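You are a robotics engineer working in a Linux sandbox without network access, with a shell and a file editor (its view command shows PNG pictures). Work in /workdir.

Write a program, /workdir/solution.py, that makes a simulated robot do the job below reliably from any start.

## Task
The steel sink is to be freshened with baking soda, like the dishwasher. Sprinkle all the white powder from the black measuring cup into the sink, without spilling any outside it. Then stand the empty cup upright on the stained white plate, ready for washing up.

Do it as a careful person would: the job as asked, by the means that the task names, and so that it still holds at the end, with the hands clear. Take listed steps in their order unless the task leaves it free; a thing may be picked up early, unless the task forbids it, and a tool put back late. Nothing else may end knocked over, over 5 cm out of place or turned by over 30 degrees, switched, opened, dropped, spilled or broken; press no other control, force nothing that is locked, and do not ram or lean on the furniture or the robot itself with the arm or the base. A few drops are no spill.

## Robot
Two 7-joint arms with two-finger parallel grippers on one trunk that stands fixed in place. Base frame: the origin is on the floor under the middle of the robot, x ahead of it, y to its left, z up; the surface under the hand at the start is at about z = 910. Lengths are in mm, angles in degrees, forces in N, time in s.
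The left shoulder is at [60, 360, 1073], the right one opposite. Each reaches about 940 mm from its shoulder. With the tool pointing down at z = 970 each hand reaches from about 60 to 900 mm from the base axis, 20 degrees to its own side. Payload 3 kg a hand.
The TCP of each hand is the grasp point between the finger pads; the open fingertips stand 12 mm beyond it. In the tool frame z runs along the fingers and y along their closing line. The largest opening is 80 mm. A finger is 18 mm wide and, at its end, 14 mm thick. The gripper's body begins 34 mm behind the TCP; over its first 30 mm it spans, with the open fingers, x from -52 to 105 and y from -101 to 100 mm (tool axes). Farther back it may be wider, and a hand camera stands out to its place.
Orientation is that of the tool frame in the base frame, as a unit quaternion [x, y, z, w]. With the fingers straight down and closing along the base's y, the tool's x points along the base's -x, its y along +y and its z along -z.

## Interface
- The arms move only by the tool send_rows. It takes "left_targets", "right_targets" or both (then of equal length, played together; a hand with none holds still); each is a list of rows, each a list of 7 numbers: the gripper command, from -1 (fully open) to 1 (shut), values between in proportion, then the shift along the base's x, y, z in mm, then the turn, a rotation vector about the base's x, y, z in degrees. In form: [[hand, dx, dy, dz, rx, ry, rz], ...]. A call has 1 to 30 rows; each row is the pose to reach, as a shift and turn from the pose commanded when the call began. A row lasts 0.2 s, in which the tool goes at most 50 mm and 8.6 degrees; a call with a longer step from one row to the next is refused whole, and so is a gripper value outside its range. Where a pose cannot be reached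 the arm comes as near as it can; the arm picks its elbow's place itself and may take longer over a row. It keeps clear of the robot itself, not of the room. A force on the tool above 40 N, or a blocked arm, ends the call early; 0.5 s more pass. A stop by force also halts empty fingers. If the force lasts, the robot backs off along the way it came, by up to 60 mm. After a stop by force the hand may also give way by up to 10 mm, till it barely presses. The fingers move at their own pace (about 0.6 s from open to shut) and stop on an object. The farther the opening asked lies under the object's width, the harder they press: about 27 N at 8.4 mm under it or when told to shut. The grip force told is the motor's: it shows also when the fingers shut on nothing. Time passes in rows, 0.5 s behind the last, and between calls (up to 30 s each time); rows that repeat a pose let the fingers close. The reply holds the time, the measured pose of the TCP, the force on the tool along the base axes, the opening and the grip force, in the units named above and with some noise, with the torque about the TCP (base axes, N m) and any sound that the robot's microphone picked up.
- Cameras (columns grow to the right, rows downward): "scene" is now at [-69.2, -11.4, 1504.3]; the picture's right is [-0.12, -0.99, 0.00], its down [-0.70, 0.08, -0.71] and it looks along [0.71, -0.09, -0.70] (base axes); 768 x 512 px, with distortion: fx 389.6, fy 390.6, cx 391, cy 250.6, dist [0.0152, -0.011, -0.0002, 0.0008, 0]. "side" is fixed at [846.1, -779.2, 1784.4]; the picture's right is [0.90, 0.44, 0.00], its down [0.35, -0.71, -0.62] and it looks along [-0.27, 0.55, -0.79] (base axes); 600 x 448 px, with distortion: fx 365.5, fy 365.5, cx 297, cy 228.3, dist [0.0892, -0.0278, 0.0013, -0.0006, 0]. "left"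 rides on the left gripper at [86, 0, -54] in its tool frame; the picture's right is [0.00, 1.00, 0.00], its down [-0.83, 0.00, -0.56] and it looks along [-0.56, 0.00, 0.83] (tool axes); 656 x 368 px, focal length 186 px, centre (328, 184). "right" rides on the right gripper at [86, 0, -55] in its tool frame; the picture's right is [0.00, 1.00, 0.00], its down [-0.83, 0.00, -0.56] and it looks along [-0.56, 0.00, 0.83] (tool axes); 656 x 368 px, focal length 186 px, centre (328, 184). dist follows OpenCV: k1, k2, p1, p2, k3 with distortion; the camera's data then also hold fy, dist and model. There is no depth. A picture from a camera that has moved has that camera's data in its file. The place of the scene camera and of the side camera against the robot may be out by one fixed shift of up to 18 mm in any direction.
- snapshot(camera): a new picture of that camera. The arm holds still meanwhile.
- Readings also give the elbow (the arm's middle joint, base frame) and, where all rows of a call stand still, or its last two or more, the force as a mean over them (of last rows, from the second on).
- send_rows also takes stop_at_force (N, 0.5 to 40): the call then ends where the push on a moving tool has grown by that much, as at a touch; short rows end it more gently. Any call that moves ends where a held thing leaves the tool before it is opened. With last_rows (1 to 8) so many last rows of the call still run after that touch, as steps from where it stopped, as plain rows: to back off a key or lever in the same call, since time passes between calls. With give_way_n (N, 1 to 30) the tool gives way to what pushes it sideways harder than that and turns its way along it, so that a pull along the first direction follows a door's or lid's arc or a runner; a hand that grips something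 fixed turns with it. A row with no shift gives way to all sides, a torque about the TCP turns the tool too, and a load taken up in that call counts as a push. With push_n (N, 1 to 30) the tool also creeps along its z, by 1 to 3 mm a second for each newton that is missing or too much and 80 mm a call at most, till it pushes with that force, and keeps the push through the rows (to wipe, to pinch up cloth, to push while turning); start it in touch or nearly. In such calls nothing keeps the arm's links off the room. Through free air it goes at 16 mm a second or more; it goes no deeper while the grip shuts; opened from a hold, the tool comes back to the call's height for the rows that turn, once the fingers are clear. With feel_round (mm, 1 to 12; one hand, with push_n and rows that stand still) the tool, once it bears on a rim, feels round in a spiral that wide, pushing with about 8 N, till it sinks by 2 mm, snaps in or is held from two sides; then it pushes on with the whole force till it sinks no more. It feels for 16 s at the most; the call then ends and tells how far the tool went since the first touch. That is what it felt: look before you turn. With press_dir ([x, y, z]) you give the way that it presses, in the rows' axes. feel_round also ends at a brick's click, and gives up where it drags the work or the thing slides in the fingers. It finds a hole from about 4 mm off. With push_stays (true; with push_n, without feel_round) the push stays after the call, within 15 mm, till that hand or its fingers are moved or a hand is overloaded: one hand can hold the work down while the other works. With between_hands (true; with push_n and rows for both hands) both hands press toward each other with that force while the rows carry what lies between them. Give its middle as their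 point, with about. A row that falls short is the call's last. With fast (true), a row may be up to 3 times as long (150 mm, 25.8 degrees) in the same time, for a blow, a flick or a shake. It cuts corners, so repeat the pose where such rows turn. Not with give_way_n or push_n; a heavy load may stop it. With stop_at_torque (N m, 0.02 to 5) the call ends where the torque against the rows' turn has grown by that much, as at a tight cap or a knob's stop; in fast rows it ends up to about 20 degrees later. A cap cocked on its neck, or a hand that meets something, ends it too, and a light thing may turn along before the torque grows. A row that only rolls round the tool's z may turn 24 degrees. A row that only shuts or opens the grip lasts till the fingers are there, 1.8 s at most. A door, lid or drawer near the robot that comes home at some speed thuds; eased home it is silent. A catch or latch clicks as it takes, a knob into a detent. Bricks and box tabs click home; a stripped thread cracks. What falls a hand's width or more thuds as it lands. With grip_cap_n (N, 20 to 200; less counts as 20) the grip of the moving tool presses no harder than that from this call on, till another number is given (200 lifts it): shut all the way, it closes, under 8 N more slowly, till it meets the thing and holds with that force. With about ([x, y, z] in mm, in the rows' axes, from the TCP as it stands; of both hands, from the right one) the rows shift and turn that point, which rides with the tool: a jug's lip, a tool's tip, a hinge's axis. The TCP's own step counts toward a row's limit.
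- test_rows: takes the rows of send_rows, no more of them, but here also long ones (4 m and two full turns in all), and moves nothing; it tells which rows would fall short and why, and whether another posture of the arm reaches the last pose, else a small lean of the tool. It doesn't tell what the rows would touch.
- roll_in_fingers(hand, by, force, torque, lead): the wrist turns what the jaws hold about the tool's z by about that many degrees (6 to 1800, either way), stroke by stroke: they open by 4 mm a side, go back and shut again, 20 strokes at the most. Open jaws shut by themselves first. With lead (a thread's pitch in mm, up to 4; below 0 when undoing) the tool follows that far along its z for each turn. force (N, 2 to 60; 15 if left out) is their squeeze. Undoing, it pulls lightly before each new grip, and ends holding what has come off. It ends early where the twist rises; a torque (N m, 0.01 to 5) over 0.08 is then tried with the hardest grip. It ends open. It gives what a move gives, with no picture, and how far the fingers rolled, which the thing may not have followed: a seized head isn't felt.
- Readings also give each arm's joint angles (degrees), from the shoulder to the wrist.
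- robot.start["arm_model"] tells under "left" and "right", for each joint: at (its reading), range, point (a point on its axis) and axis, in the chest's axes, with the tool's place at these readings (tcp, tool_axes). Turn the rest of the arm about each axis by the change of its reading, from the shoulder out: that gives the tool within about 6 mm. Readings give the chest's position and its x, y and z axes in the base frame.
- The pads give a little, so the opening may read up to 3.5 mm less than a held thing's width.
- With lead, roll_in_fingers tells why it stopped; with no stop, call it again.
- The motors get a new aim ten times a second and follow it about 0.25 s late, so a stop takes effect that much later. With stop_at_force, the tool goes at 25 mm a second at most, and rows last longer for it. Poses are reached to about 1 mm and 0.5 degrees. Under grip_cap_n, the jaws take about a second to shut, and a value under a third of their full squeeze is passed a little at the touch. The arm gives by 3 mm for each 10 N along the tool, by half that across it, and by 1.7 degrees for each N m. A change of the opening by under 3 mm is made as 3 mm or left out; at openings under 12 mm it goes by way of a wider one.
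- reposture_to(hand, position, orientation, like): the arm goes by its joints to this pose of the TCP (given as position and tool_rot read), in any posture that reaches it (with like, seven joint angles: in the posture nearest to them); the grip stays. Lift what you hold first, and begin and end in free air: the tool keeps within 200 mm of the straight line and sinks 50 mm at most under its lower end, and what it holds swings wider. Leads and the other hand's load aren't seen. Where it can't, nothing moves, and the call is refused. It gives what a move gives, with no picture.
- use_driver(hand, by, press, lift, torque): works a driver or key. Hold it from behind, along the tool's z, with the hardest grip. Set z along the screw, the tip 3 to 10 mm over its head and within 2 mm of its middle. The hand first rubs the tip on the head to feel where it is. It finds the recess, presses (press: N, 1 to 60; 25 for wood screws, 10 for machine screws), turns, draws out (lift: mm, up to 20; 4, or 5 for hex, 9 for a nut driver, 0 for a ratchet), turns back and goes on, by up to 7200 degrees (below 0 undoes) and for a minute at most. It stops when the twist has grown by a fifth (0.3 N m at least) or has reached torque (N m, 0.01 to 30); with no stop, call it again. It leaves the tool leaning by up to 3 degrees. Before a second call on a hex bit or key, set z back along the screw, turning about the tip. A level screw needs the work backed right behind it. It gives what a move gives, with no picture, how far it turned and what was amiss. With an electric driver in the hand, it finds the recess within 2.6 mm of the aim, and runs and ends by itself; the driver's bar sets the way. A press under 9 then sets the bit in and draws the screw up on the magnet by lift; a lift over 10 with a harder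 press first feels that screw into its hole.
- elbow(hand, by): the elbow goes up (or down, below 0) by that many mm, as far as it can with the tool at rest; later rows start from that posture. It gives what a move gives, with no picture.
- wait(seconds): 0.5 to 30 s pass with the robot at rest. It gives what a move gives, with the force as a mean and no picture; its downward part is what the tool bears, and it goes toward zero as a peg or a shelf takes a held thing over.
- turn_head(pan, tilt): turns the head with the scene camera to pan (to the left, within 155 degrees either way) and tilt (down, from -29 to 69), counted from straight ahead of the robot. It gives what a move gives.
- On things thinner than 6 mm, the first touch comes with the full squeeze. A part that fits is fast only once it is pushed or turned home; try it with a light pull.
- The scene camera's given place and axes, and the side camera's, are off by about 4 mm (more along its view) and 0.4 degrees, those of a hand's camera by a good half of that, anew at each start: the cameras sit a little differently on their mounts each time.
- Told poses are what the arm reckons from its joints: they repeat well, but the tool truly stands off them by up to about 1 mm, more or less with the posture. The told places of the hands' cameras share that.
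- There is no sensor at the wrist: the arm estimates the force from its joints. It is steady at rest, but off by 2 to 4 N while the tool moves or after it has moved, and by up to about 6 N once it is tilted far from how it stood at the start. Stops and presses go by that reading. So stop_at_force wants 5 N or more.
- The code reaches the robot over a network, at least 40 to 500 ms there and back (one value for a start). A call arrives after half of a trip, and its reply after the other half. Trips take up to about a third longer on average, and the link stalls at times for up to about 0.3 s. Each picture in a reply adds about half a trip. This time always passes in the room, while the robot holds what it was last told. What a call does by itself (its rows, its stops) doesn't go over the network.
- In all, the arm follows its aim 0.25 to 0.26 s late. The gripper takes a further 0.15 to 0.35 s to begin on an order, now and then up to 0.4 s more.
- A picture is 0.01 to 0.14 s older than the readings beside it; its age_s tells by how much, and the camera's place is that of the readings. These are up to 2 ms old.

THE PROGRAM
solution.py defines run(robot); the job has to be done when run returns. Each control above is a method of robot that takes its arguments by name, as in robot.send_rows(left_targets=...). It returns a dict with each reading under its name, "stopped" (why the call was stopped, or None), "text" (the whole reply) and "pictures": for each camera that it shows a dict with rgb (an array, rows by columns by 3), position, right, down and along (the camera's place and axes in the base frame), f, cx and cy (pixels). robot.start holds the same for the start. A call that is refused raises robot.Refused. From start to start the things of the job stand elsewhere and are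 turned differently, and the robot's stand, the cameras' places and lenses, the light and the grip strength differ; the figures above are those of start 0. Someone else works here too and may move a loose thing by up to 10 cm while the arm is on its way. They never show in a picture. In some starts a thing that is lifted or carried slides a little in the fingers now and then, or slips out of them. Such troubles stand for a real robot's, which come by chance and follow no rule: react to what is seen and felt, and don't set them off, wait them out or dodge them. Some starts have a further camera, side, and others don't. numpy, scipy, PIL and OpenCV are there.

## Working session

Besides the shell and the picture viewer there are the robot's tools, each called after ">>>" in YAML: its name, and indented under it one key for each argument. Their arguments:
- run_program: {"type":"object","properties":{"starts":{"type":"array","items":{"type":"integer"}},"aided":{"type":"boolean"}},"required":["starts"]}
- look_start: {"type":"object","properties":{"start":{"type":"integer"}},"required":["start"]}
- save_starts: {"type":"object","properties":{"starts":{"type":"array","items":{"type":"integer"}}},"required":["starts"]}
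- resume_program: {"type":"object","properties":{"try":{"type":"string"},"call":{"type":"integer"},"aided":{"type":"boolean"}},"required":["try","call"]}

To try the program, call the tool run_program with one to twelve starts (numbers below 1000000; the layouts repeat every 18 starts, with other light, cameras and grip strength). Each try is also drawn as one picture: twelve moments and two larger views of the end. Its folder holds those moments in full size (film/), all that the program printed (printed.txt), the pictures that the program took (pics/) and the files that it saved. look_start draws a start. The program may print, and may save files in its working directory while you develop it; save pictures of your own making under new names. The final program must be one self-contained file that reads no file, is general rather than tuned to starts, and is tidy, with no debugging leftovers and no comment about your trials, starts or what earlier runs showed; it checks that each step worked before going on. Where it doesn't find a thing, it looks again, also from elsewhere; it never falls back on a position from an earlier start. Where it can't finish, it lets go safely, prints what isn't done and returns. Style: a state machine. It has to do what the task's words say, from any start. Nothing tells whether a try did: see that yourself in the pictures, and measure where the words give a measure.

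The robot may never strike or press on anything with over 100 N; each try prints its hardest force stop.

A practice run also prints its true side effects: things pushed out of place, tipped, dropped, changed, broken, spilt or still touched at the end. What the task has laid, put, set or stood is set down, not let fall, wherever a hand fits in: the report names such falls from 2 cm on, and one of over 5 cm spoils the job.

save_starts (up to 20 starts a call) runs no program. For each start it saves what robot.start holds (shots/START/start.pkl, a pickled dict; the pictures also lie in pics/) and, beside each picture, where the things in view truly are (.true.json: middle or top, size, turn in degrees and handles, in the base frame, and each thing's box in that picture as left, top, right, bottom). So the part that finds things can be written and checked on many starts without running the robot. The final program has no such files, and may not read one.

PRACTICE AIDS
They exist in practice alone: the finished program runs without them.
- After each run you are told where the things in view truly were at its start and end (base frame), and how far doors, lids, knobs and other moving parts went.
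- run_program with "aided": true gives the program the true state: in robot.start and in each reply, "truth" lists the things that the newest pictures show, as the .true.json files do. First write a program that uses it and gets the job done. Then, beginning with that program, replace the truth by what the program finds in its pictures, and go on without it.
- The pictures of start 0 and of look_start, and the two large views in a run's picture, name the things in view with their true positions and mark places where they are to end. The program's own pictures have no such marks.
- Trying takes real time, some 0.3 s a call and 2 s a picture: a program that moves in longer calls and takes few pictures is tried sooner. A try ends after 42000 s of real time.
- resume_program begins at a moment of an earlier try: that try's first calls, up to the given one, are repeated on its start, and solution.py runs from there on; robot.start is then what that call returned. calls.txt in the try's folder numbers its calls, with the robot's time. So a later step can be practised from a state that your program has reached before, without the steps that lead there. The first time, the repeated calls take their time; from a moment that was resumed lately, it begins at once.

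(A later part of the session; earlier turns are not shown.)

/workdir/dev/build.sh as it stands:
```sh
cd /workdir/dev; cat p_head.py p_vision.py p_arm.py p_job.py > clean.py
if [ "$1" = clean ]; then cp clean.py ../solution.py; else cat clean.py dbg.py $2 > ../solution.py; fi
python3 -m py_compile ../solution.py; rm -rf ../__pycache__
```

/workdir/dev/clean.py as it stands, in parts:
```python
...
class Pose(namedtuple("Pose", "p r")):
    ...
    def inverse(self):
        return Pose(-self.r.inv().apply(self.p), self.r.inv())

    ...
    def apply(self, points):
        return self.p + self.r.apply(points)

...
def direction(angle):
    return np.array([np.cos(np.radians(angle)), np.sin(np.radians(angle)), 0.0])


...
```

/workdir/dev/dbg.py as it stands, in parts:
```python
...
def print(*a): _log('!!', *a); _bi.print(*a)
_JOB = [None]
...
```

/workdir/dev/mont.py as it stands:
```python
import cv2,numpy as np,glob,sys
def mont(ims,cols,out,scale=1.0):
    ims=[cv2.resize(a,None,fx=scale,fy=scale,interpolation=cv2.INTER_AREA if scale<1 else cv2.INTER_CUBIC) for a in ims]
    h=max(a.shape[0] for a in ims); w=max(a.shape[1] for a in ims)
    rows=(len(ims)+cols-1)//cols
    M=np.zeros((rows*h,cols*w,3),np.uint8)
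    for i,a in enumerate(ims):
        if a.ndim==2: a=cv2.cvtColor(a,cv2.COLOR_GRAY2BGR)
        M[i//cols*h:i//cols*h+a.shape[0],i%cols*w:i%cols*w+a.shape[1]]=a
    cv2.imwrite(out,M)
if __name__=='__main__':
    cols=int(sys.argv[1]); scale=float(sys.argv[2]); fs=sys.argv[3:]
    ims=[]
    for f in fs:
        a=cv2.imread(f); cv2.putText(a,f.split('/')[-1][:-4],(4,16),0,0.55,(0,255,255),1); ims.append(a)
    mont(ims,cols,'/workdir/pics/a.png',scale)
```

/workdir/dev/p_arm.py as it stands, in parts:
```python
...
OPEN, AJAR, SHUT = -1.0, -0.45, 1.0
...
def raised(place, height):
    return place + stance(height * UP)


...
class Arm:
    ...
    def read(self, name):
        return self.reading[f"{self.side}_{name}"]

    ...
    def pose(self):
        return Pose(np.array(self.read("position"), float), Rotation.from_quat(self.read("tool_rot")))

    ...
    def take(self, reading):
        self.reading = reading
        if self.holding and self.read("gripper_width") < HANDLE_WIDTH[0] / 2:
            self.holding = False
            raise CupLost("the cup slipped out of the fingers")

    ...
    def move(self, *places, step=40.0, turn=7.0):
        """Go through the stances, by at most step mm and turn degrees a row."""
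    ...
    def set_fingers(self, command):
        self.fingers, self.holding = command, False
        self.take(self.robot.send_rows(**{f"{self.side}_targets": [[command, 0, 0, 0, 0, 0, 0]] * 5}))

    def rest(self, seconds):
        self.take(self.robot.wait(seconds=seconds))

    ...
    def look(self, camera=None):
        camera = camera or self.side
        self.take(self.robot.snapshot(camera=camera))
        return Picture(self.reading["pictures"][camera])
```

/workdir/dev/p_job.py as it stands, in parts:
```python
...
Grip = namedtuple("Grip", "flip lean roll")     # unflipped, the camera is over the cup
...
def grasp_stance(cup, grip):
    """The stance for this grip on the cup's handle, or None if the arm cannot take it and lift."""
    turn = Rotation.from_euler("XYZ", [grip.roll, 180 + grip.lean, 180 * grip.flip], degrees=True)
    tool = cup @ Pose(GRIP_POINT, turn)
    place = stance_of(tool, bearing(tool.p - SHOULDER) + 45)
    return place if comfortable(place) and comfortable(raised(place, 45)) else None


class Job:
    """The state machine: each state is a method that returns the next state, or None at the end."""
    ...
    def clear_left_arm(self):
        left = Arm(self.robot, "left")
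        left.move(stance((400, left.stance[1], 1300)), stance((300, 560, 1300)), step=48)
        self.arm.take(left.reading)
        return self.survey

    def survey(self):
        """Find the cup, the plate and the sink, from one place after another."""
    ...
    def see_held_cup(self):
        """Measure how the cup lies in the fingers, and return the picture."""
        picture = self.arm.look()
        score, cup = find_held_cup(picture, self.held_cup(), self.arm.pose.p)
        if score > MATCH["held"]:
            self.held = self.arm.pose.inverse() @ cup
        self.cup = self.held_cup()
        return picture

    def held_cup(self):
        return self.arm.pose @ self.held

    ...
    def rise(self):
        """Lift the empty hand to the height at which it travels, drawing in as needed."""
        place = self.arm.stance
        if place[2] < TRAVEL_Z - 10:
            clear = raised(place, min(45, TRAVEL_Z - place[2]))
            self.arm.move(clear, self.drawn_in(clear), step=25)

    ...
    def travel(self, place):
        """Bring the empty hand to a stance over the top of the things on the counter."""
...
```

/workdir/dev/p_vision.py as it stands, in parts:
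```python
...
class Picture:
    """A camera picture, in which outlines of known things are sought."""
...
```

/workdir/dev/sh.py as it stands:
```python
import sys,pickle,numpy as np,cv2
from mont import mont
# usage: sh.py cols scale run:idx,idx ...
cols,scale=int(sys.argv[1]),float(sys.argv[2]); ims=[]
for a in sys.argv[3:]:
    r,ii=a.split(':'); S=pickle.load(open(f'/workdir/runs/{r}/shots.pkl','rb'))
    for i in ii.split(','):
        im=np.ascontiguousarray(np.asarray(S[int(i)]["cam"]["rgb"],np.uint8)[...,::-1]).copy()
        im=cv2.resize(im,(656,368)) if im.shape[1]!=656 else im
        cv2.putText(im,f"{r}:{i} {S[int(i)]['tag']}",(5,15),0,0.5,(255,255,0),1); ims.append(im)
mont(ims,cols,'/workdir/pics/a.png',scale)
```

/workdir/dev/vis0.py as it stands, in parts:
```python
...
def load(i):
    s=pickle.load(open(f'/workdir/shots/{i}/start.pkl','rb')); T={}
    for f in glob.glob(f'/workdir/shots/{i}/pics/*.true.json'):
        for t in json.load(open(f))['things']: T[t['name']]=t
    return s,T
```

```bash
cd /workdir/dev && python3 sm.py 009
```

```text
009_start4 Si held - cup 0.53 ring - pw [] ez 1394 grip 0 ihz 
009_start5 Si held - cup 0.52 ring - pw [] ez 1395 grip 0 ihz 
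009_start6 Si held - cup 0.54 ring - pw [] ez 1394 grip 0 ihz 
009_start7 Si held - cup 0.53 ring - pw [] ez 1394 grip 0 ihz 
009_start8 Si held - cup 0.58 ring - pw [] ez 1395 grip 0 ihz 
009_start9 Si held - cup 0.53 ring - pw [] ez 1394 grip 0 ihz 
009_start10 Si held - cup 0.62 ring - pw [] ez 1395 grip 0 ihz 
009_start13 Si held - cup 0.49 ring - pw [] ez 1395 grip 0 ihz 
009_start14 Si held - cup 0.55 ring - pw [] ez 1394 grip 0 ihz 
009_start15 Si held - cup 0.81 ring - pw [] ez 1394 grip 0 ihz 
009_start16 Si held - cup 0.75 ring - pw [] ez 1394 grip 0 ihz 
009_start17 Si held - cup 0.52 ring - pw [] ez 1394 grip 0 ihz 
```

```bash
cd /workdir/dev && python3 - <<'E'
s=open('p_arm.py').read()
s=s.replace('''        self.take(self.robot.snapshot(camera=camera))
        return Picture(self.reading["pictures"][camera])''','''        return Picture(self.robot.snapshot(camera=camera)["pictures"][camera])''')
open('p_arm.py','w').write(s)
s=open('p_job.py').read()
s=s.replace('''            self.held = self.arm.pose.inverse() @ cup
        self.cup = self.held_cup()''','''            self.held = self.arm.pose.inverse() @ cup
        else:
            self.arm.rest(0.5)
        self.cup = self.held_cup()''')
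open('p_job.py','w').write(s)
E
bash build.sh
```

```text
(no output)
```

>>> run_program:
  starts: [4,5,6,7,8,9]
  aided: true

```text
start 4: the program ran to its end; ended at 170 s after 102 calls; force stops 0; side effects: none; picture: runs/010_start4/film.png
truly, at the start (base frame, mm): measuring cup middle [568.0, -219.0, 938.0], turned -10.0 degrees; sink bowl middle [696.0, 285.0, 752.0], turned -90.0 degrees; used side plate middle [651.0, -495.0, 920.0], turned -179.0 degrees; tap spout middle [852.0, 285.0, 1182.0], turned to 0.0 degrees (shut 0.0, open 60.0); measuring jug middle [850.0, -315.0, 982.0], turned -90.0 degrees; dishwasher plug middle [988.0, -420.0, 1130.0], turned -90.0 degrees; used tumbler middle [680.0, -650.0, 956.0], turned -90.0 degrees; used fork middle [500.0, -650.0, 921.0], turned 0.0 degrees; dish brush middle [800.0, -550.0, 930.0], turned -90.0 degrees
truly, at the end (base frame, mm): measuring cup middle [631.0, -476.0, 944.0], turned 141.0 degrees; sink bowl middle [696.0, 285.0, 752.0], turned -90.0 degrees; used side plate middle [651.0, -495.0, 920.0], turned -179.0 degrees; used tumbler middle [680.0, -650.0, 956.0], turned -90.0 degrees; dish brush middle [800.0, -550.0, 930.0], turned -90.0 degrees; used fork middle [500.0, -650.0, 921.0], turned 0.0 degrees; measuring jug middle [850.0, -315.0, 982.0], turned -90.0 degrees; water valve middle [937.0, -670.0, 1121.0], turned to 0.0 degrees (shut 0.0, open 90.0); dishwasher plug middle [988.0, -420.0, 1130.0], turned -90.0 degrees; dishwasher cord middle [930.0, -540.0, 944.0]; top drawer middle [627.0, -444.0, 787.0], slid to 0.0 (shut 0.0, open 475.0)
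truly, parts that move: tap spout turns from 0 (shut) to 60 (open) degrees: 0 at the start, 0 to 0 on the way, 0 at the end; top drawer slides from 0 (shut) to 475 (open) mm: 0 at the start, 0 to 0 on the way, 0 at the end; second drawer slides from 0 (shut) to 475 (open) mm: 0 at the start, 0 to 0 on the way, 0 at the end; tap lever turns from 0 (shut) to 40 (open) degrees: 0 at the start, 0 to 0 on the way, 0 at the end; water valve turns from 0 (shut) to 90 (open) degrees: 0 at the start, 0 to 0 on the way, 0 at the end
grasp: the cup is not where it was
carry_to_plate: the cup slipped out of the fingers
Done: the powder is in the sink and the empty cup stands on the plate.

start 5: the program ran to its end; ended at 92 s after 51 calls; force stops 0; side effects: none; picture: runs/010_start5/film.png
truly, at the start (base frame, mm): measuring cup middle [785.0, -97.0, 938.0], turned 171.0 degrees; sink bowl middle [747.0, 285.0, 752.0], turned -90.0 degrees; used side plate middle [638.0, -467.0, 920.0], turned 8.0 degrees; measuring jug middle [900.0, -315.0, 982.0], turned -90.0 degrees
truly, at the end (base frame, mm): measuring cup middle [624.0, -444.0, 944.0], turned 122.0 degrees; sink bowl middle [747.0, 285.0, 752.0], turned -90.0 degrees; used side plate middle [638.0, -467.0, 920.0], turned 8.0 degrees; used tumbler middle [730.0, -650.0, 956.0], turned -90.0 degrees; used fork middle [550.0, -650.0, 921.0], turned 0.0 degrees; dish brush middle [850.0, -550.0, 930.0], turned -90.0 degrees; measuring jug middle [900.0, -315.0, 982.0], turned -90.0 degrees; top drawer middle [676.0, -444.0, 787.0], slid to 0.0 (shut 0.0, open 475.0); dishwasher plug middle [1038.0, -420.0, 1130.0], turned -90.0 degrees; dishwasher cord middle [980.0, -540.0, 944.0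]; water valve middle [986.0, -670.0, 1121.0], turned to 0.0 degrees (shut 0.0, open 90.0)
truly, parts that move: tap spout turns from 0 (shut) to 60 (open) degrees: 0 at the start, 0 to 0 on the way, 0 at the end; tap lever turns from 0 (shut) to 40 (open) degrees: 0 at the start, 0 to 0 on the way, 0 at the end; top drawer slides from 0 (shut) to 475 (open) mm: 0 at the start, 0 to 0 on the way, 0 at the end; second drawer slides from 0 (shut) to 475 (open) mm: 0 at the start, 0 to 0 on the way, 0 at the end; water valve turns from 0 (shut) to 90 (open) degrees: 0 at the start, 0 to 0 on the way, 0 at the end
Done: the powder is in the sink and the empty cup stands on the plate.

start 6: the program ran to its end; ended at 82 s after 51 calls; force stops 0; side effects: none; picture: runs/010_start6/film.png
truly, at the start (base frame, mm): measuring cup middle [704.0, -168.0, 938.0], turned 124.0 degrees; sink bowl middle [697.0, 285.0, 752.0], turned -90.0 degrees; used side plate middle [633.0, -465.0, 920.0], turned -10.0 degrees; tap spout middle [852.0, 285.0, 1182.0], turned to 0.0 degrees (shut 0.0, open 60.0); tap lever middle [930.0, 225.0, 982.0], turned to 0.0 degrees (shut 0.0, open 40.0); used fork middle [500.0, -650.0, 921.0], turned 0.0 degrees; measuring jug middle [850.0, -315.0, 982.0], turned -90.0 degrees; used tumbler middle [680.0, -650.0, 956.0], turned -90.0 degrees; top drawer middle [626.0, -444.0, 787.0], slid to 0.0 (shut 0.0, open 475.0)
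truly, at the end (base frame, mm): measuring cup middle [616.0, -444.0, 944.0], turned 136.0 degrees; sink bowl middle [697.0, 285.0, 752.0], turned -90.0 degrees; used side plate middle [633.0, -465.0, 920.0], turned -10.0 degrees; used tumbler middle [680.0, -650.0, 956.0], turned -90.0 degrees; dish brush middle [800.0, -550.0, 930.0], turned -90.0 degrees; used fork middle [500.0, -650.0, 921.0], turned 0.0 degrees; measuring jug middle [850.0, -315.0, 982.0], turned -90.0 degrees; top drawer middle [626.0, -444.0, 787.0], slid to 0.0 (shut 0.0, open 475.0); dishwasher plug middle [988.0, -420.0, 1130.0], turned -90.0 degrees; dishwasher cord middle [930.0, -540.0, 944.0]
truly, parts that move: tap spout turns from 0 (shut) to 60 (open) degrees: 0 at the start, 0 to 0 on the way, 0 at the end; tap lever turns from 0 (shut) to 40 (open) degrees: 0 at the start, 0 to 0 on the way, 0 at the end; top drawer slides from 0 (shut) to 475 (open) mm: 0 at the start, 0 to 0 on the way, 0 at the end; second drawer slides from 0 (shut) to 475 (open) mm: 0 at the start, 0 to 0 on the way, 0 at the end
Done: the powder is in the sink and the empty cup stands on the plate.

start 7: the program ran to its end; ended at 102 s after 51 calls; force stops 0; side effects: none; picture: runs/010_start7/film.png
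truly, at the start (base frame, mm): measuring cup middle [771.0, -121.0, 938.0], turned 175.0 degrees; sink bowl middle [746.0, 285.0, 752.0], turned -90.0 degrees; used side plate middle [575.0, -390.0, 920.0], turned 66.0 degrees; tap spout middle [902.0, 285.0, 1182.0], turned to 0.0 degrees (shut 0.0, open 60.0)
truly, at the end (base frame, mm): measuring cup middle [564.0, -363.0, 944.0], turned 111.0 degrees; sink bowl middle [746.0, 285.0, 752.0], turned -90.0 degrees; used side plate middle [575.0, -390.0, 920.0], turned 66.0 degrees; used fork middle [550.0, -650.0, 921.0], turned 0.0 degrees; used tumbler middle [730.0, -650.0, 956.0], turned -90.0 degrees; top drawer middle [677.0, -444.0, 787.0], slid to 0.0 (shut 0.0, open 475.0); measuring jug middle [900.0, -315.0, 982.0], turned -90.0 degrees; dish brush middle [850.0, -550.0, 930.0], turned -90.0 degrees
truly, parts that move: tap spout turns from 0 (shut) to 60 (open) degrees: 0 at the start, 0 to 0 on the way, 0 at the end; top drawer slides from 0 (shut) to 475 (open) mm: 0 at the start, 0 to 0 on the way, 0 at the end; tap lever turns from 0 (shut) to 40 (open) degrees: 0 at the start, 0 to 0 on the way, 0 at the end; second drawer slides from 0 (shut) to 475 (open) mm: 0 at the start, 0 to 0 on the way, 0 at the end
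Done: the powder is in the sink and the empty cup stands on the plate.

start 8: the program ran to its end; ended at 90 s after 52 calls; force stops 0; side effects: measuring cup tipped; measuring cup was dropped, not set down; picture: runs/010_start8/film.png
truly, at the start (base frame, mm): measuring cup middle [633.0, -40.0, 938.0], turned 35.0 degrees; sink bowl middle [697.0, 285.0, 752.0], turned -90.0 degrees; used side plate middle [563.0, -448.0, 920.0], turned 63.0 degrees; tap spout middle [852.0, 285.0, 1182.0], turned to 0.0 degrees (shut 0.0, open 60.0); measuring jug middle [850.0, -315.0, 982.0], turned -90.0 degrees
truly, at the end (base frame, mm): measuring cup middle [584.0, 234.0, 808.0], turned 115.0 degrees; sink bowl middle [697.0, 285.0, 752.0], turned -90.0 degrees; used side plate middle [563.0, -448.0, 920.0], turned 63.0 degrees
truly, parts that move: tap spout turns from 0 (shut) to 60 (open) degrees: 0 at the start, 0 to 0 on the way, 0 at the end; tap lever turns from 0 (shut) to 40 (open) degrees: 0 at the start, 0 to 0 on the way, 0 at the end
carry_to_sink: the cup slipped out of the fingers
pour: the cup slipped out of the fingers
Not found: cup
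Not done: the powder is not all in the sink.
Not done: the cup does not stand on the plate.

start 9: the program ran to its end; ended at 139 s after 91 calls; force stops 0; side effects: none; picture: runs/010_start9/film.png
truly, at the start (base frame, mm): measuring cup middle [754.0, -22.0, 938.0], turned 73.0 degrees; sink bowl middle [697.0, 335.0, 752.0], turned -90.0 degrees; used side plate middle [523.0, -331.0, 920.0], turned -45.0 degrees; tap spout middle [852.0, 335.0, 1182.0], turned to 0.0 degrees (shut 0.0, open 60.0); tap lever middle [930.0, 275.0, 982.0], turned to 0.0 degrees (shut 0.0, open 40.0); measuring jug middle [850.0, -265.0, 982.0], turned -90.0 degrees
truly, at the end (base frame, mm): measuring cup middle [513.0, -307.0, 944.0], turned 110.0 degrees; sink bowl middle [697.0, 335.0, 752.0], turned -90.0 degrees; used side plate middle [523.0, -331.0, 920.0], turned -46.0 degrees; used fork middle [500.0, -600.0, 921.0], turned 0.0 degrees; used tumbler middle [680.0, -600.0, 956.0], turned -90.0 degrees; top drawer middle [626.0, -394.0, 787.0], slid to 0.0 (shut 0.0, open 475.0); measuring jug middle [850.0, -265.0, 982.0], turned -90.0 degrees; dish brush middle [800.0, -500.0, 930.0], turned -90.0 degrees
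truly, parts that move: tap spout turns from 0 (shut) to 60 (open) degrees: 0 at the start, 0 to 0 on the way, 0 at the end; tap lever turns from 0 (shut) to 40 (open) degrees: 0 at the start, 0 to 0 on the way, 0 at the end; top drawer slides from 0 (shut) to 475 (open) mm: 0 at the start, 0 to 0 on the way, 0 at the end; second drawer slides from 0 (shut) to 475 (open) mm: 0 at the start, 0 to 0 on the way, 0 at the end
lift: the cup slipped out of the fingers
Done: the powder is in the sink and the empty cup stands on the plate.
```

```bash
cd /workdir/dev && python3 sm.py 010
```

```text
010_start4 SiglcPvRig!iglp!iglRiglpsi. held 0.52 cup 0.53 ring 0.74 pw [0.0, 0.0] ez 1268 grip 24 ihz (-17, -1)
010_start5 SiglcPvpsi. held 0.57 cup 0.52 ring 0.90 pw [0.0, 0.0001] ez 1199 grip 24 ihz (-12, -11)
010_start6 SiglcPvpsi. held 0.61 cup 0.54 ring 0.78 pw [0.0, 0.0] ez 1254 grip 42 ihz (-7, -4)
010_start7 SiglcPvpsi. held 0.59 cup 0.53 ring 0.91 pw [0.0, 0.0] ez 1204 grip 43 ihz (-11, -10)
010_start8 Siglc!iglcP!iS. held 0.55 cup 0.21 ring - pw [] ez 1234 grip 27 ihz (-18, -9)
010_start9 SiglTigl!iglcPvRiglpsi. held 0.58 cup 0.53 ring 0.77 pw [0.0, 0.0] ez 1216 grip 34 ihz (-12, -1)
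```

```bash
cd /workdir/runs && sed -n 18,200p 010_start8/log.txt | cut -c1-210; cd ../dev; python3 - <<'E'
import pickle
S=pickle.load(open('/workdir/runs/010_start8/shots.pkl','rb')); print(len(S)); print(S[-1]['truth']['measuring cup']); print(S[-1]['truth']['sink bowl'])
E
```

```text
  send_rows t16.1 [655, -24, 978] j [19, 46, 18, 63, -13, 93, 1] ez 1238 F [0.5, -0.4, 1.5] w 58.0 0.1 
  shot 3 right  TRUE c[633, -40, 938] yaw35 t0
    find_cup 0.84 [610, -56, 965] h36 t0 
  send_rows t17.7 [655, -24, 976] j [19, 46, 18, 63, -13, 93, 0] ez 1236 F [-1.5, 1.4, 1.4] w 58.0 0.0 
  send_rows t19.4 [654, -24, 958] j [19, 46, 18, 65, -14, 91, 0] ez 1234 F [1.2, 1.2, 1.1] w 58.0 0.1 
  send_rows t22.0 [654, -24, 958] j [19, 46, 18, 65, -14, 91, 0] ez 1234 F [1.3, 1.4, 1.3] w 23.0 27.0 
STATE lift Grip(flip=0, lean=20, roll=0)
  send_rows t23.5 [654, -24, 987] j [19, 45, 18, 62, -13, 94, 0] ez 1239 F [1.4, 0.7, -0.9] w 23.0 26.9 
  shot 4 right  TRUE c[634, -40, 967] yaw35 t0 inhand [-17, -1, -11]
    find_held_cup 0.73 [611, -56, 995] h36 t2 inhand [-20, 0, -9]
STATE carry_to_sink 
  send_rows t26.5 [590, -4, 990] j [18, 31, 24, 88, -23, 80, -27] ez 1306 F [-0.6, 0.8, 1.3] w 0.0 21.2 stopped in row 8 (right hand): the held thing left the tool; the comma
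!! carry_to_sink: the cup slipped out of the fingers
STATE recover 
  send_rows t28.4 [591, -5, 1130] j [20, 27, 25, 72, -21, 98, -32] ez 1318 F [-1.6, -0.6, 0.4] w 0.0 21.1 
  send_rows t30.8 [591, -5, 1130] j [20, 28, 25, 72, -21, 98, -32] ez 1318 F [-1.2, -0.5, 0.5] w 58.1 0.0 
STATE inspect 
  send_rows t32.5 [577, -57, 1130] j [7, 8, 25, 101, -4, 72, -42] ez 1376 F [1.4, 1.5, 3.0] w 58.1 0.2 
  shot 5 right  TRUE c[605, -23, 938] yaw61 t0
    find_cup 0.56 [591, -48, 965] h61 t0 
    find_plate 0.00 [698, -310, 930] h0 t0 
STATE grasp 
  send_rows t35.7 [616, 1, 1003] j [20, 38, 22, 73, -20, 90, -18] ez 1273 F [-1.1, -1.4, 1.7] w 58.1 0.0 
  shot 6 right  TRUE c[605, -23, 938] yaw61 t0
    find_cup 0.79 [591, -48, 965] h62 t0 
  send_rows t37.7 [617, 1, 977] j [20, 39, 21, 75, -21, 87, -18] ez 1269 F [0.9, 0.3, 0.2] w 58.1 0.0 
  shot 7 right  TRUE c[605, -23, 938] yaw61 t0
    find_cup 0.82 [591, -47, 965] h61 t0 
  send_rows t39.4 [618, 1, 976] j [20, 40, 21, 75, -21, 87, -18] ez 1268 F [1.0, 1.3, -0.3] w 58.1 0.1 
  send_rows t41.1 [619, 1, 959] j [20, 40, 21, 76, -21, 85, -17] ez 1263 F [0.6, -0.6, 0.6] w 58.1 0.1 
  send_rows t43.6 [618, 1, 958] j [20, 40, 21, 76, -21, 85, -17] ez 1263 F [0.0, 0.7, 0.2] w 23.0 27.2 
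STATE lift Grip(flip=0, lean=20, roll=0)
  send_rows t45.2 [619, 1, 989] j [20, 39, 21, 74, -20, 88, -18] ez 1270 F [0.0, 0.2, -3.3] w 23.0 27.1 
  shot 8 right  TRUE c[606, -24, 969] yaw60 t0 inhand [-15, -1, -10]
    find_held_cup 0.71 [592, -47, 996] h61 t2 inhand [-18, 0, -9]
STATE carry_to_sink 
  send_rows t49.9 [497, -38, 988] j [6, 2, 33, 132, -27, 39, -101] ez 1386 F [1.7, -1.2, -2.2] w 23.0 26.4 
  shot 9 right  TRUE c[520, -47, 965] yaw159 t8 inhand [-13, 0, -13]
    find_held_cup 0.67 [549, -57, 989] h159 t6 inhand [-17, -2, -11]
STATE pour 
  send_rows t52.8 [548, 126, 990] j [21, 30, 34, 97, -47, 58, -85] ez 1314 F [0.1, 0.9, -1.8] w 23.0 27.4 
  shot 10 right  TRUE c[571, 117, 967] yaw160 t9 inhand [-12, 0, -15]
    find_held_cup 0.61 [602, 108, 990] h160 t11 inhand [-12, -1, -18]
  elbow t54.8 [547, 126, 989] j [29, 27, 24, 98, -42, 56, -87] ez 1319 F [0.1, -0.1, -1.5] w 23.0 26.9 
  send_rows t56.8 [542, 171, 1031] j [26, 36, 30, 77, -18, 71, -88] ez 1285 F [0.0, 0.2, 0.0] w 23.0 26.9 
  shot 11 right  TRUE c[553, 163, 1002] yaw145 t34 inhand [-12, 0, -17]
    find_held_cup 0.55 [585, 143, 1010] h146 t32 inhand [-15, -1, -16]
  elbow t59.0 [542, 170, 1032] j [36, 33, 15, 78, -8, 70, -93] ez 1292 F [0.1, 1.4, -0.8] w 23.0 27.0 
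  send_rows t61.7 [583, 197, 1069] j [24, 38, 23, 74, 24, 63, -84] ez 1277 F [-1.0, 0.5, -0.3] w 22.9 26.6 
  shot 12 right  TRUE c[580, 203, 1037] yaw114 t69 inhand [-12, 0, -16]
    find_held_cup 0.57 [595, 172, 1021] h116 t67 inhand [-16, -1, -14]
  send_rows t66.4 [604, 179, 1104] j [3, 36, 42, 90, 66, 48, -111] ez 1291 F [0.7, 0.2, 2.2] w 0.0 19.2 stopped in row 17 (right hand): the held thing left the tool; the comm heard: thud
!! pour: the cup slipped out of the fingers
STATE recover 
  send_rows t67.8 [603, 180, 1130] j [3, 34, 42, 89, 65, 49, -108] ez 1299 F [1.9, 0.4, 3.9] w 0.0 19.6 
  send_rows t69.9 [603, 179, 1130] j [3, 34, 42, 89, 65, 49, -108] ez 1299 F [1.9, 0.4, 3.9] w 58.5 0.1 
STATE inspect 
  send_rows t73.2 [575, 157, 1130] j [37, 37, 14, 58, -8, 86, -52] ez 1279 F [0.5, 0.5, 0.6] w 58.5 0.0 
  shot 13 right  TRUE c[583, 238, 808] yaw148 t78
    find_cup 0.21 [567, 101, 965] h-22 t0 
STATE survey 
  send_rows t78.0 [520, -120, 1300] j [26, -5, 2, 91, 0, 94, 27] ez 1394 F [0.2, 0.7, 2.1] w 58.5 0.0 
  shot 14 right  TRUE c[583, 237, 808] yaw131 t76
    find_cup 0.22 [542, 110, 965] h25 t0 
    find_plate 0.77 [564, -450, 930] h0 t0 
    find_sink 0.77 [697, 283, 910] h0 t0 
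  shot 15 scene  TRUE c[584, 236, 808] yaw130 t77
    find_cup 0.22 [820, -655, 965] h-74 t0 
  send_rows t83.0 [520, -330, 1280] j [15, -9, -11, 96, -1, 103, 5] ez 1398 F [1.0, 0.3, 2.3] w 58.5 0.0 
  shot 16 right  TRUE c[584, 235, 808] yaw124 t77
    find_cup 0.31 [880, -524, 965] h148 t0 
  shot 17 scene  TRUE c[584, 236, 808] yaw122 t76
    find_cup 0.22 [821, -656, 965] h-74 t0 
  send_rows t88.2 [480, 0, 1330] j [32, 4, 10, 74, -1, 102, 11] ez 1382 F [0.7, -0.1, 1.8] w 58.5 0.1 
  shot 18 right  TRUE c[584, 235, 808] yaw115 t77
    find_cup 0.26 [544, 141, 965] h18 t0 
  shot 19 scene  TRUE c[584, 234, 808] yaw115 t77
    find_cup 0.22 [821, -656, 965] h-74 t0 
!! Not found: cup
STATE withdraw 
!! Not done: the powder is not all in the sink.
!! Not done: the cup does not stand on the plate.
20
{'name': 'measuring cup', 'centre': [584.0, 234.0, 808.0], 'size': [140.0, 81.0, 55.0], 'yaw': 115.0, 'tilt': 77, 'foot_top_z': [729.0, 887.0], 'handles': [[576.0, 221.0, 858.0]]}
{'name': 'sink bowl', 'centre': [697.0, 285.0, 752.0], 'size': [468.0, 381.0, 316.0], 'yaw': -90.0, 'tilt': 0, 'foot_top_z': [594.0, 910.0]}
```

View /workdir/runs/010_start8/film.png

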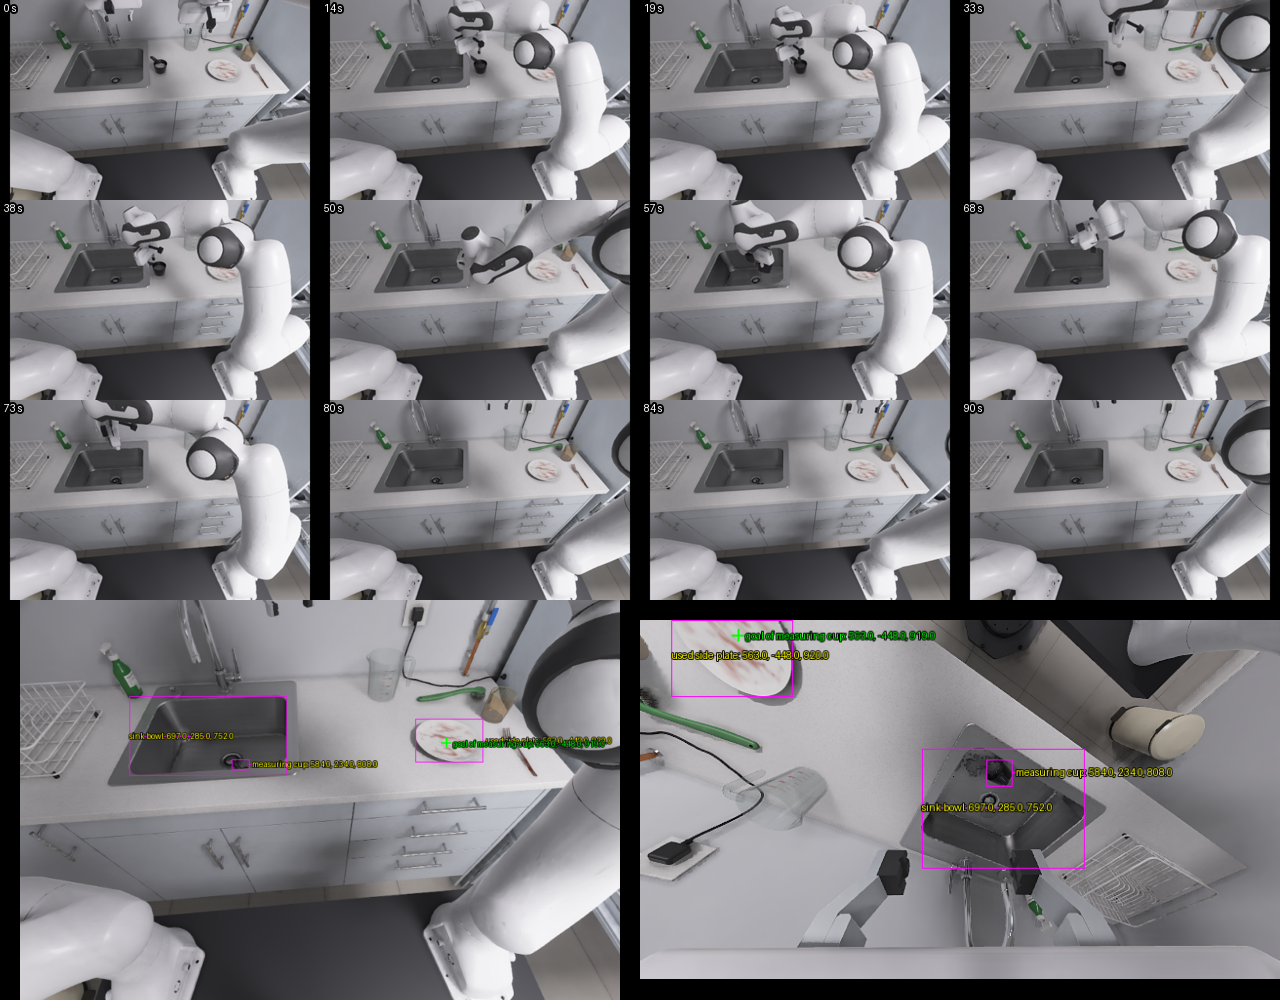

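```bash
cd /workdir/dev && cat > x1.py <<'E'

def prelude(r):
    j = Job(r); _JOB[0] = j; j.clear_left_arm(); j.survey(); a = j.arm
    t = _K['measuring cup']; c = np.array(t['centre']) - 29.5 * direction(t['yaw'])
    cup = pose(c[0], c[1], 965, t['yaw'])
    place = grasp_stance(cup, Grip(0, 0, 0)); place[:3] = cup.apply([70, 0, 0])
    a.fingers = AJAR; j.travel(raised(place, 45)); out = []
    for dz in [16, 14, 12, 11, 10, 9, 8, 6, 4, 2, 0, -2, -4, -6, -7, -8, -9, -10, -11, -12, -14]:
        a.move(raised(place, dz), raised(place, dz), raised(place, dz), step=10); a.set_fingers(SHUT); a.rest(.5)
        out.append((round(a.pose.p[2] - 965, 1), a.read('gripper_width')))
        if dz in (8, 0, -8): a.look()
        a.set_fingers(AJAR)
    print([(float(x), y) for x, y in out]); a.look(); print(_K['measuring cup'])
    j.rise(); raise SystemExit
E
bash build.sh dbg x1.py
```

```text
(no output)
```

>>> run_program:
  starts: [0]
  aided: true

```text
start 0: the program ran to its end; ended at 159 s after 93 calls; force stops 0; side effects: none; picture: runs/011_start0/film.png
truly, at the start (base frame, mm): measuring cup middle [660.0, -98.0, 938.0], turned 140.0 degrees; sink bowl middle [696.0, 235.0, 752.0], turned -90.0 degrees; used side plate middle [625.0, -485.0, 920.0], turned -24.0 degrees; tap spout middle [852.0, 235.0, 1182.0], turned to 0.0 degrees (shut 0.0, open 60.0); measuring jug middle [850.0, -365.0, 982.0], turned -90.0 degrees
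truly, at the end (base frame, mm): measuring cup middle [726.0, -156.0, 938.0], turned 142.0 degrees; sink bowl middle [696.0, 235.0, 752.0], turned -90.0 degrees; used side plate middle [625.0, -485.0, 920.0], turned -24.0 degrees; tap spout middle [852.0, 235.0, 1182.0], turned to 0.0 degrees (shut 0.0, open 60.0); measuring jug middle [850.0, -365.0, 982.0], turned -90.0 degrees; tap lever middle [930.0, 175.0, 982.0], turned to 0.0 degrees (shut 0.0, open 40.0)
truly, parts that move: tap spout turns from 0 (shut) to 60 (open) degrees: 0 at the start, 0 to 0 on the way, 0 at the end; tap lever turns from 0 (shut) to 40 (open) degrees: 0 at the start, 0 to 0 on the way, 0 at the end
[(15.8, 0.0), (14.0, 0.0), (12.2, 0.0), (10.4, 20.7), (10.4, 0.0), (9.5, 0.0), (7.5, 0.0), (6.1, 0.0), (4.1, 0.0), (1.6, 0.0), (0.3, 0.0), (-1.3, 0.0), (-4.7, 0.0), (-5.8, 0.0), (-7.1, 0.0), (-8.0, 0.0), (-8.9, 0.0), (-10.4, 0.0), (-10.7, 0.0), (-11.6, 0.0), (-13.9, 0.0)]
{'name': 'measuring cup', 'centre': [726.0, -156.0, 938.0], 'size': [140.0, 81.0, 55.0], 'yaw': 142.0, 'tilt': 0, 'foot_top_z': [910.0, 965.0], 'handles': [[690.0, -128.0, 962.0]]}
```

```bash
cd /workdir/dev && head -32 ../runs/011_start0/log.txt | cut -c1-150; python3 sh.py 3 0.65 011_start0:1,2,3
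```

```text
STATE clear_left_arm 
  send_rows t4.0 [571, -314, 1280] j [3, -7, 2, 96, 0, 91, 5] ez 1397 F [-0.8, 1.2, -0.8] w 80.1 0.1 
STATE survey 
  send_rows t6.3 [520, -120, 1300] j [12, -5, 14, 90, 1, 94, 26] ez 1395 F [1.2, -0.5, -0.7] w 80.1 0.2 
  shot 0 right  TRUE c[660, -98, 938] yaw140 t0
    find_cup 0.54 [687, -113, 965] h140 t0 
    find_plate 0.76 [630, -486, 930] h0 t0 
    find_sink 0.65 [698, 242, 910] h0 t0 
  send_rows t13.0 [629, -72, 1010] j [11, 19, 17, 103, -6, 59, -109] ez 1345 F [2.2, -0.1, 2.8] w 57.9 0.1 
  send_rows t14.6 [630, -72, 981] j [11, 21, 17, 104, -7, 55, -108] ez 1338 F [0.5, 0.1, 2.3] w 57.9 0.1 
  send_rows t17.0 [629, -72, 981] j [12, 21, 17, 104, -8, 56, -108] ez 1337 F [-0.2, -0.1, -0.7] w 0.0 19.6 
  wait t18.1 [630, -72, 981] j [12, 21, 17, 104, -8, 56, -108] ez 1337 F [-0.1, 0.0, -0.6] w 0.0 19.7 
  send_rows t20.3 [630, -72, 981] j [12, 21, 17, 104, -8, 56, -108] ez 1337 F [0.1, 0.2, -0.7] w 57.6 0.0 
  send_rows t21.5 [629, -72, 979] j [11, 21, 17, 105, -7, 55, -109] ez 1337 F [2.3, -0.5, 0.2] w 57.6 0.0 
  send_rows t23.7 [629, -72, 979] j [11, 21, 17, 105, -7, 55, -109] ez 1337 F [2.6, -0.5, 0.3] w 0.0 18.3 
  wait t24.8 [629, -72, 979] j [11, 21, 17, 105, -7, 55, -109] ez 1337 F [2.2, -0.4, 0.1] w 0.0 18.6 
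  send_rows t26.8 [629, -72, 979] j [11, 21, 17, 105, -7, 55, -109] ez 1337 F [2.4, -0.4, 0.0] w 57.9 0.2 
  send_rows t28.0 [629, -71, 977] j [12, 22, 17, 104, -8, 55, -108] ez 1337 F [0.2, -0.7, 0.0] w 57.9 0.0 
  send_rows t30.4 [629, -71, 977] j [12, 22, 17, 104, -8, 55, -108] ez 1337 F [0.2, -0.7, 0.1] w 0.0 19.3 
  wait t31.4 [629, -71, 977] j [12, 22, 17, 104, -8, 55, -108] ez 1337 F [0.1, -0.7, 0.2] w 0.0 19.1 
  send_rows t33.6 [629, -71, 977] j [12, 22, 17, 104, -8, 55, -108] ez 1337 F [-0.1, -0.8, 0.1] w 57.9 0.0 
  send_rows t34.8 [629, -72, 976] j [12, 22, 17, 105, -8, 54, -108] ez 1338 F [1.8, 0.2, 0.8] w 57.9 0.1 
  send_rows t37.0 [629, -72, 976] j [12, 22, 17, 105, -8, 54, -108] ez 1338 F [1.3, -0.5, 1.0] w 20.7 26.9 
  wait t38.1 [629, -72, 975] j [12, 22, 17, 105, -8, 54, -108] ez 1338 F [1.1, -0.5, 1.0] w 20.7 27.0 
  send_rows t40.3 [629, -72, 975] j [12, 22, 17, 105, -8, 54, -108] ez 1338 F [1.1, -0.8, 1.3] w 57.6 0.0 
  send_rows t41.5 [629, -72, 975] j [11, 22, 17, 105, -7, 54, -108] ez 1338 F [2.3, 0.4, 0.3] w 57.6 0.0 
  send_rows t43.9 [629, -72, 975] j [11, 22, 17, 105, -7, 54, -108] ez 1338 F [1.8, 0.3, 0.6] w 0.0 20.9 
  wait t45.0 [629, -72, 975] j [11, 22, 17, 105, -7, 54, -108] ez 1338 F [2.0, 0.4, 0.7] w 0.0 21.1 
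  send_rows t47.4 [629, -72, 975] j [11, 22, 17, 105, -7, 54, -108] ez 1338 F [2.0, 0.3, 0.5] w 57.6 0.0 
  send_rows t48.6 [629, -71, 974] j [12, 22, 17, 104, -8, 55, -108] ez 1337 F [2.0, 0.5, 1.1] w 57.6 0.0 
  send_rows t50.8 [629, -71, 974] j [12, 22, 17, 104, -8, 55, -108] ez 1337 F [2.0, 0.5, 1.3] w 0.0 20.7 
  wait t51.9 [629, -71, 974] j [12, 22, 17, 104, -8, 55, -108] ez 1337 F [1.8, 0.4, 1.2] w 0.0 19.9 
```

View /workdir/pics/a.png

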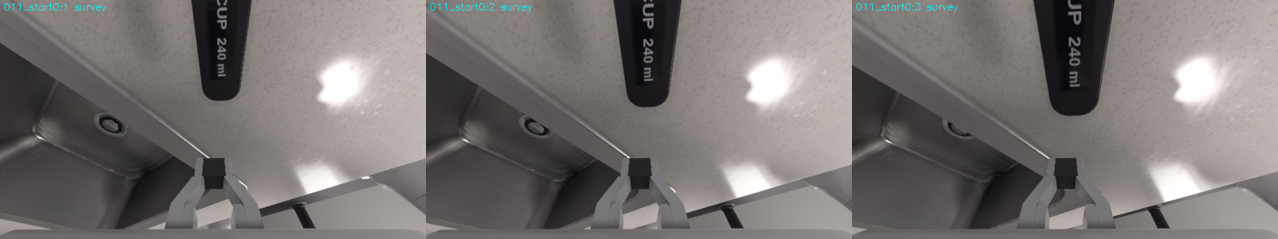

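```bash
cd /workdir/dev && cat > x1.py <<'E'

def prelude(r):
    j = Job(r); _JOB[0] = j; j.clear_left_arm(); j.survey(); a = j.arm; out = []; last = None
    for dz in [-14, -12, -11, -10, -9, -8, -7, -6, -4, -2, 0, 2, 4, 6, 8, 10]:
        a.look(); t = _K['measuring cup']; c = np.array(t['centre']) - 29.5 * direction(t['yaw'])
        cup = pose(c[0], c[1], 965, t['yaw'])
        place = grasp_stance(cup, Grip(0, 0, 0)); place[:3] = cup.apply([70, 0, 0])
        if last is None or np.linalg.norm(c - last) > 5: a.fingers = AJAR; j.travel(raised(place, 45))
        last = c
        a.move(raised(place, dz), raised(place, dz), raised(place, dz), step=10); a.set_fingers(SHUT); a.rest(.5)
        out.append((round(a.pose.p[2] - 965, 1), a.read('gripper_width')))
        a.set_fingers(AJAR)
    print([(float(x), y) for x, y in out]); a.look(); print(_K['measuring cup'])
    j.rise(); raise SystemExit
E
bash build.sh dbg x1.py
```

```text
(no output)
```

>>> run_program:
  starts: [5]
  aided: true

```text
start 5: the program ran to its end; ended at 134 s after 87 calls; force stops 0; side effects: none; picture: runs/012_start5/film.png
truly, at the start (base frame, mm): measuring cup middle [785.0, -97.0, 938.0], turned 171.0 degrees; sink bowl middle [747.0, 285.0, 752.0], turned -90.0 degrees; used side plate middle [638.0, -467.0, 920.0], turned 8.0 degrees; measuring jug middle [900.0, -315.0, 982.0], turned -90.0 degrees
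truly, at the end (base frame, mm): measuring cup middle [773.0, -99.0, 938.0], turned 169.0 degrees; sink bowl middle [747.0, 285.0, 752.0], turned -90.0 degrees; used side plate middle [638.0, -467.0, 920.0], turned 8.0 degrees; measuring jug middle [900.0, -315.0, 982.0], turned -90.0 degrees; tap spout middle [902.0, 285.0, 1182.0], turned to 0.0 degrees (shut 0.0, open 60.0); tap lever middle [980.0, 225.0, 982.0], turned to 0.0 degrees (shut 0.0, open 40.0); dishwasher plug middle [1038.0, -420.0, 1130.0], turned -90.0 degrees
truly, parts that move: tap lever turns from 0 (shut) to 40 (open) degrees: 0 at the start, 0 to 0 on the way, 0 at the end; top drawer slides from 0 (shut) to 475 (open) mm: 0 at the start, 0 to 0 on the way, 0 at the end; tap spout turns from 0 (shut) to 60 (open) degrees: 0 at the start, 0 to 0 on the way, 0 at the end
[(-14.7, 0.0), (-12.4, 0.0), (-11.3, 0.0), (-9.9, 0.0), (-8.6, 22.4), (-8.5, 22.3), (-6.5, 22.3), (-6.7, 22.3), (-3.4, 21.9), (-2.2, 22.1), (-0.3, 22.1), (2.2, 21.8), (4.2, 22.3), (6.3, 22.1), (8.1, 21.8), (9.8, 21.8)]
{'name': 'measuring cup', 'centre': [773.0, -99.0, 938.0], 'size': [140.0, 81.0, 55.0], 'yaw': 169.0, 'tilt': 0, 'foot_top_z': [910.0, 965.0], 'handles': [[729.0, -91.0, 962.0]]}
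```

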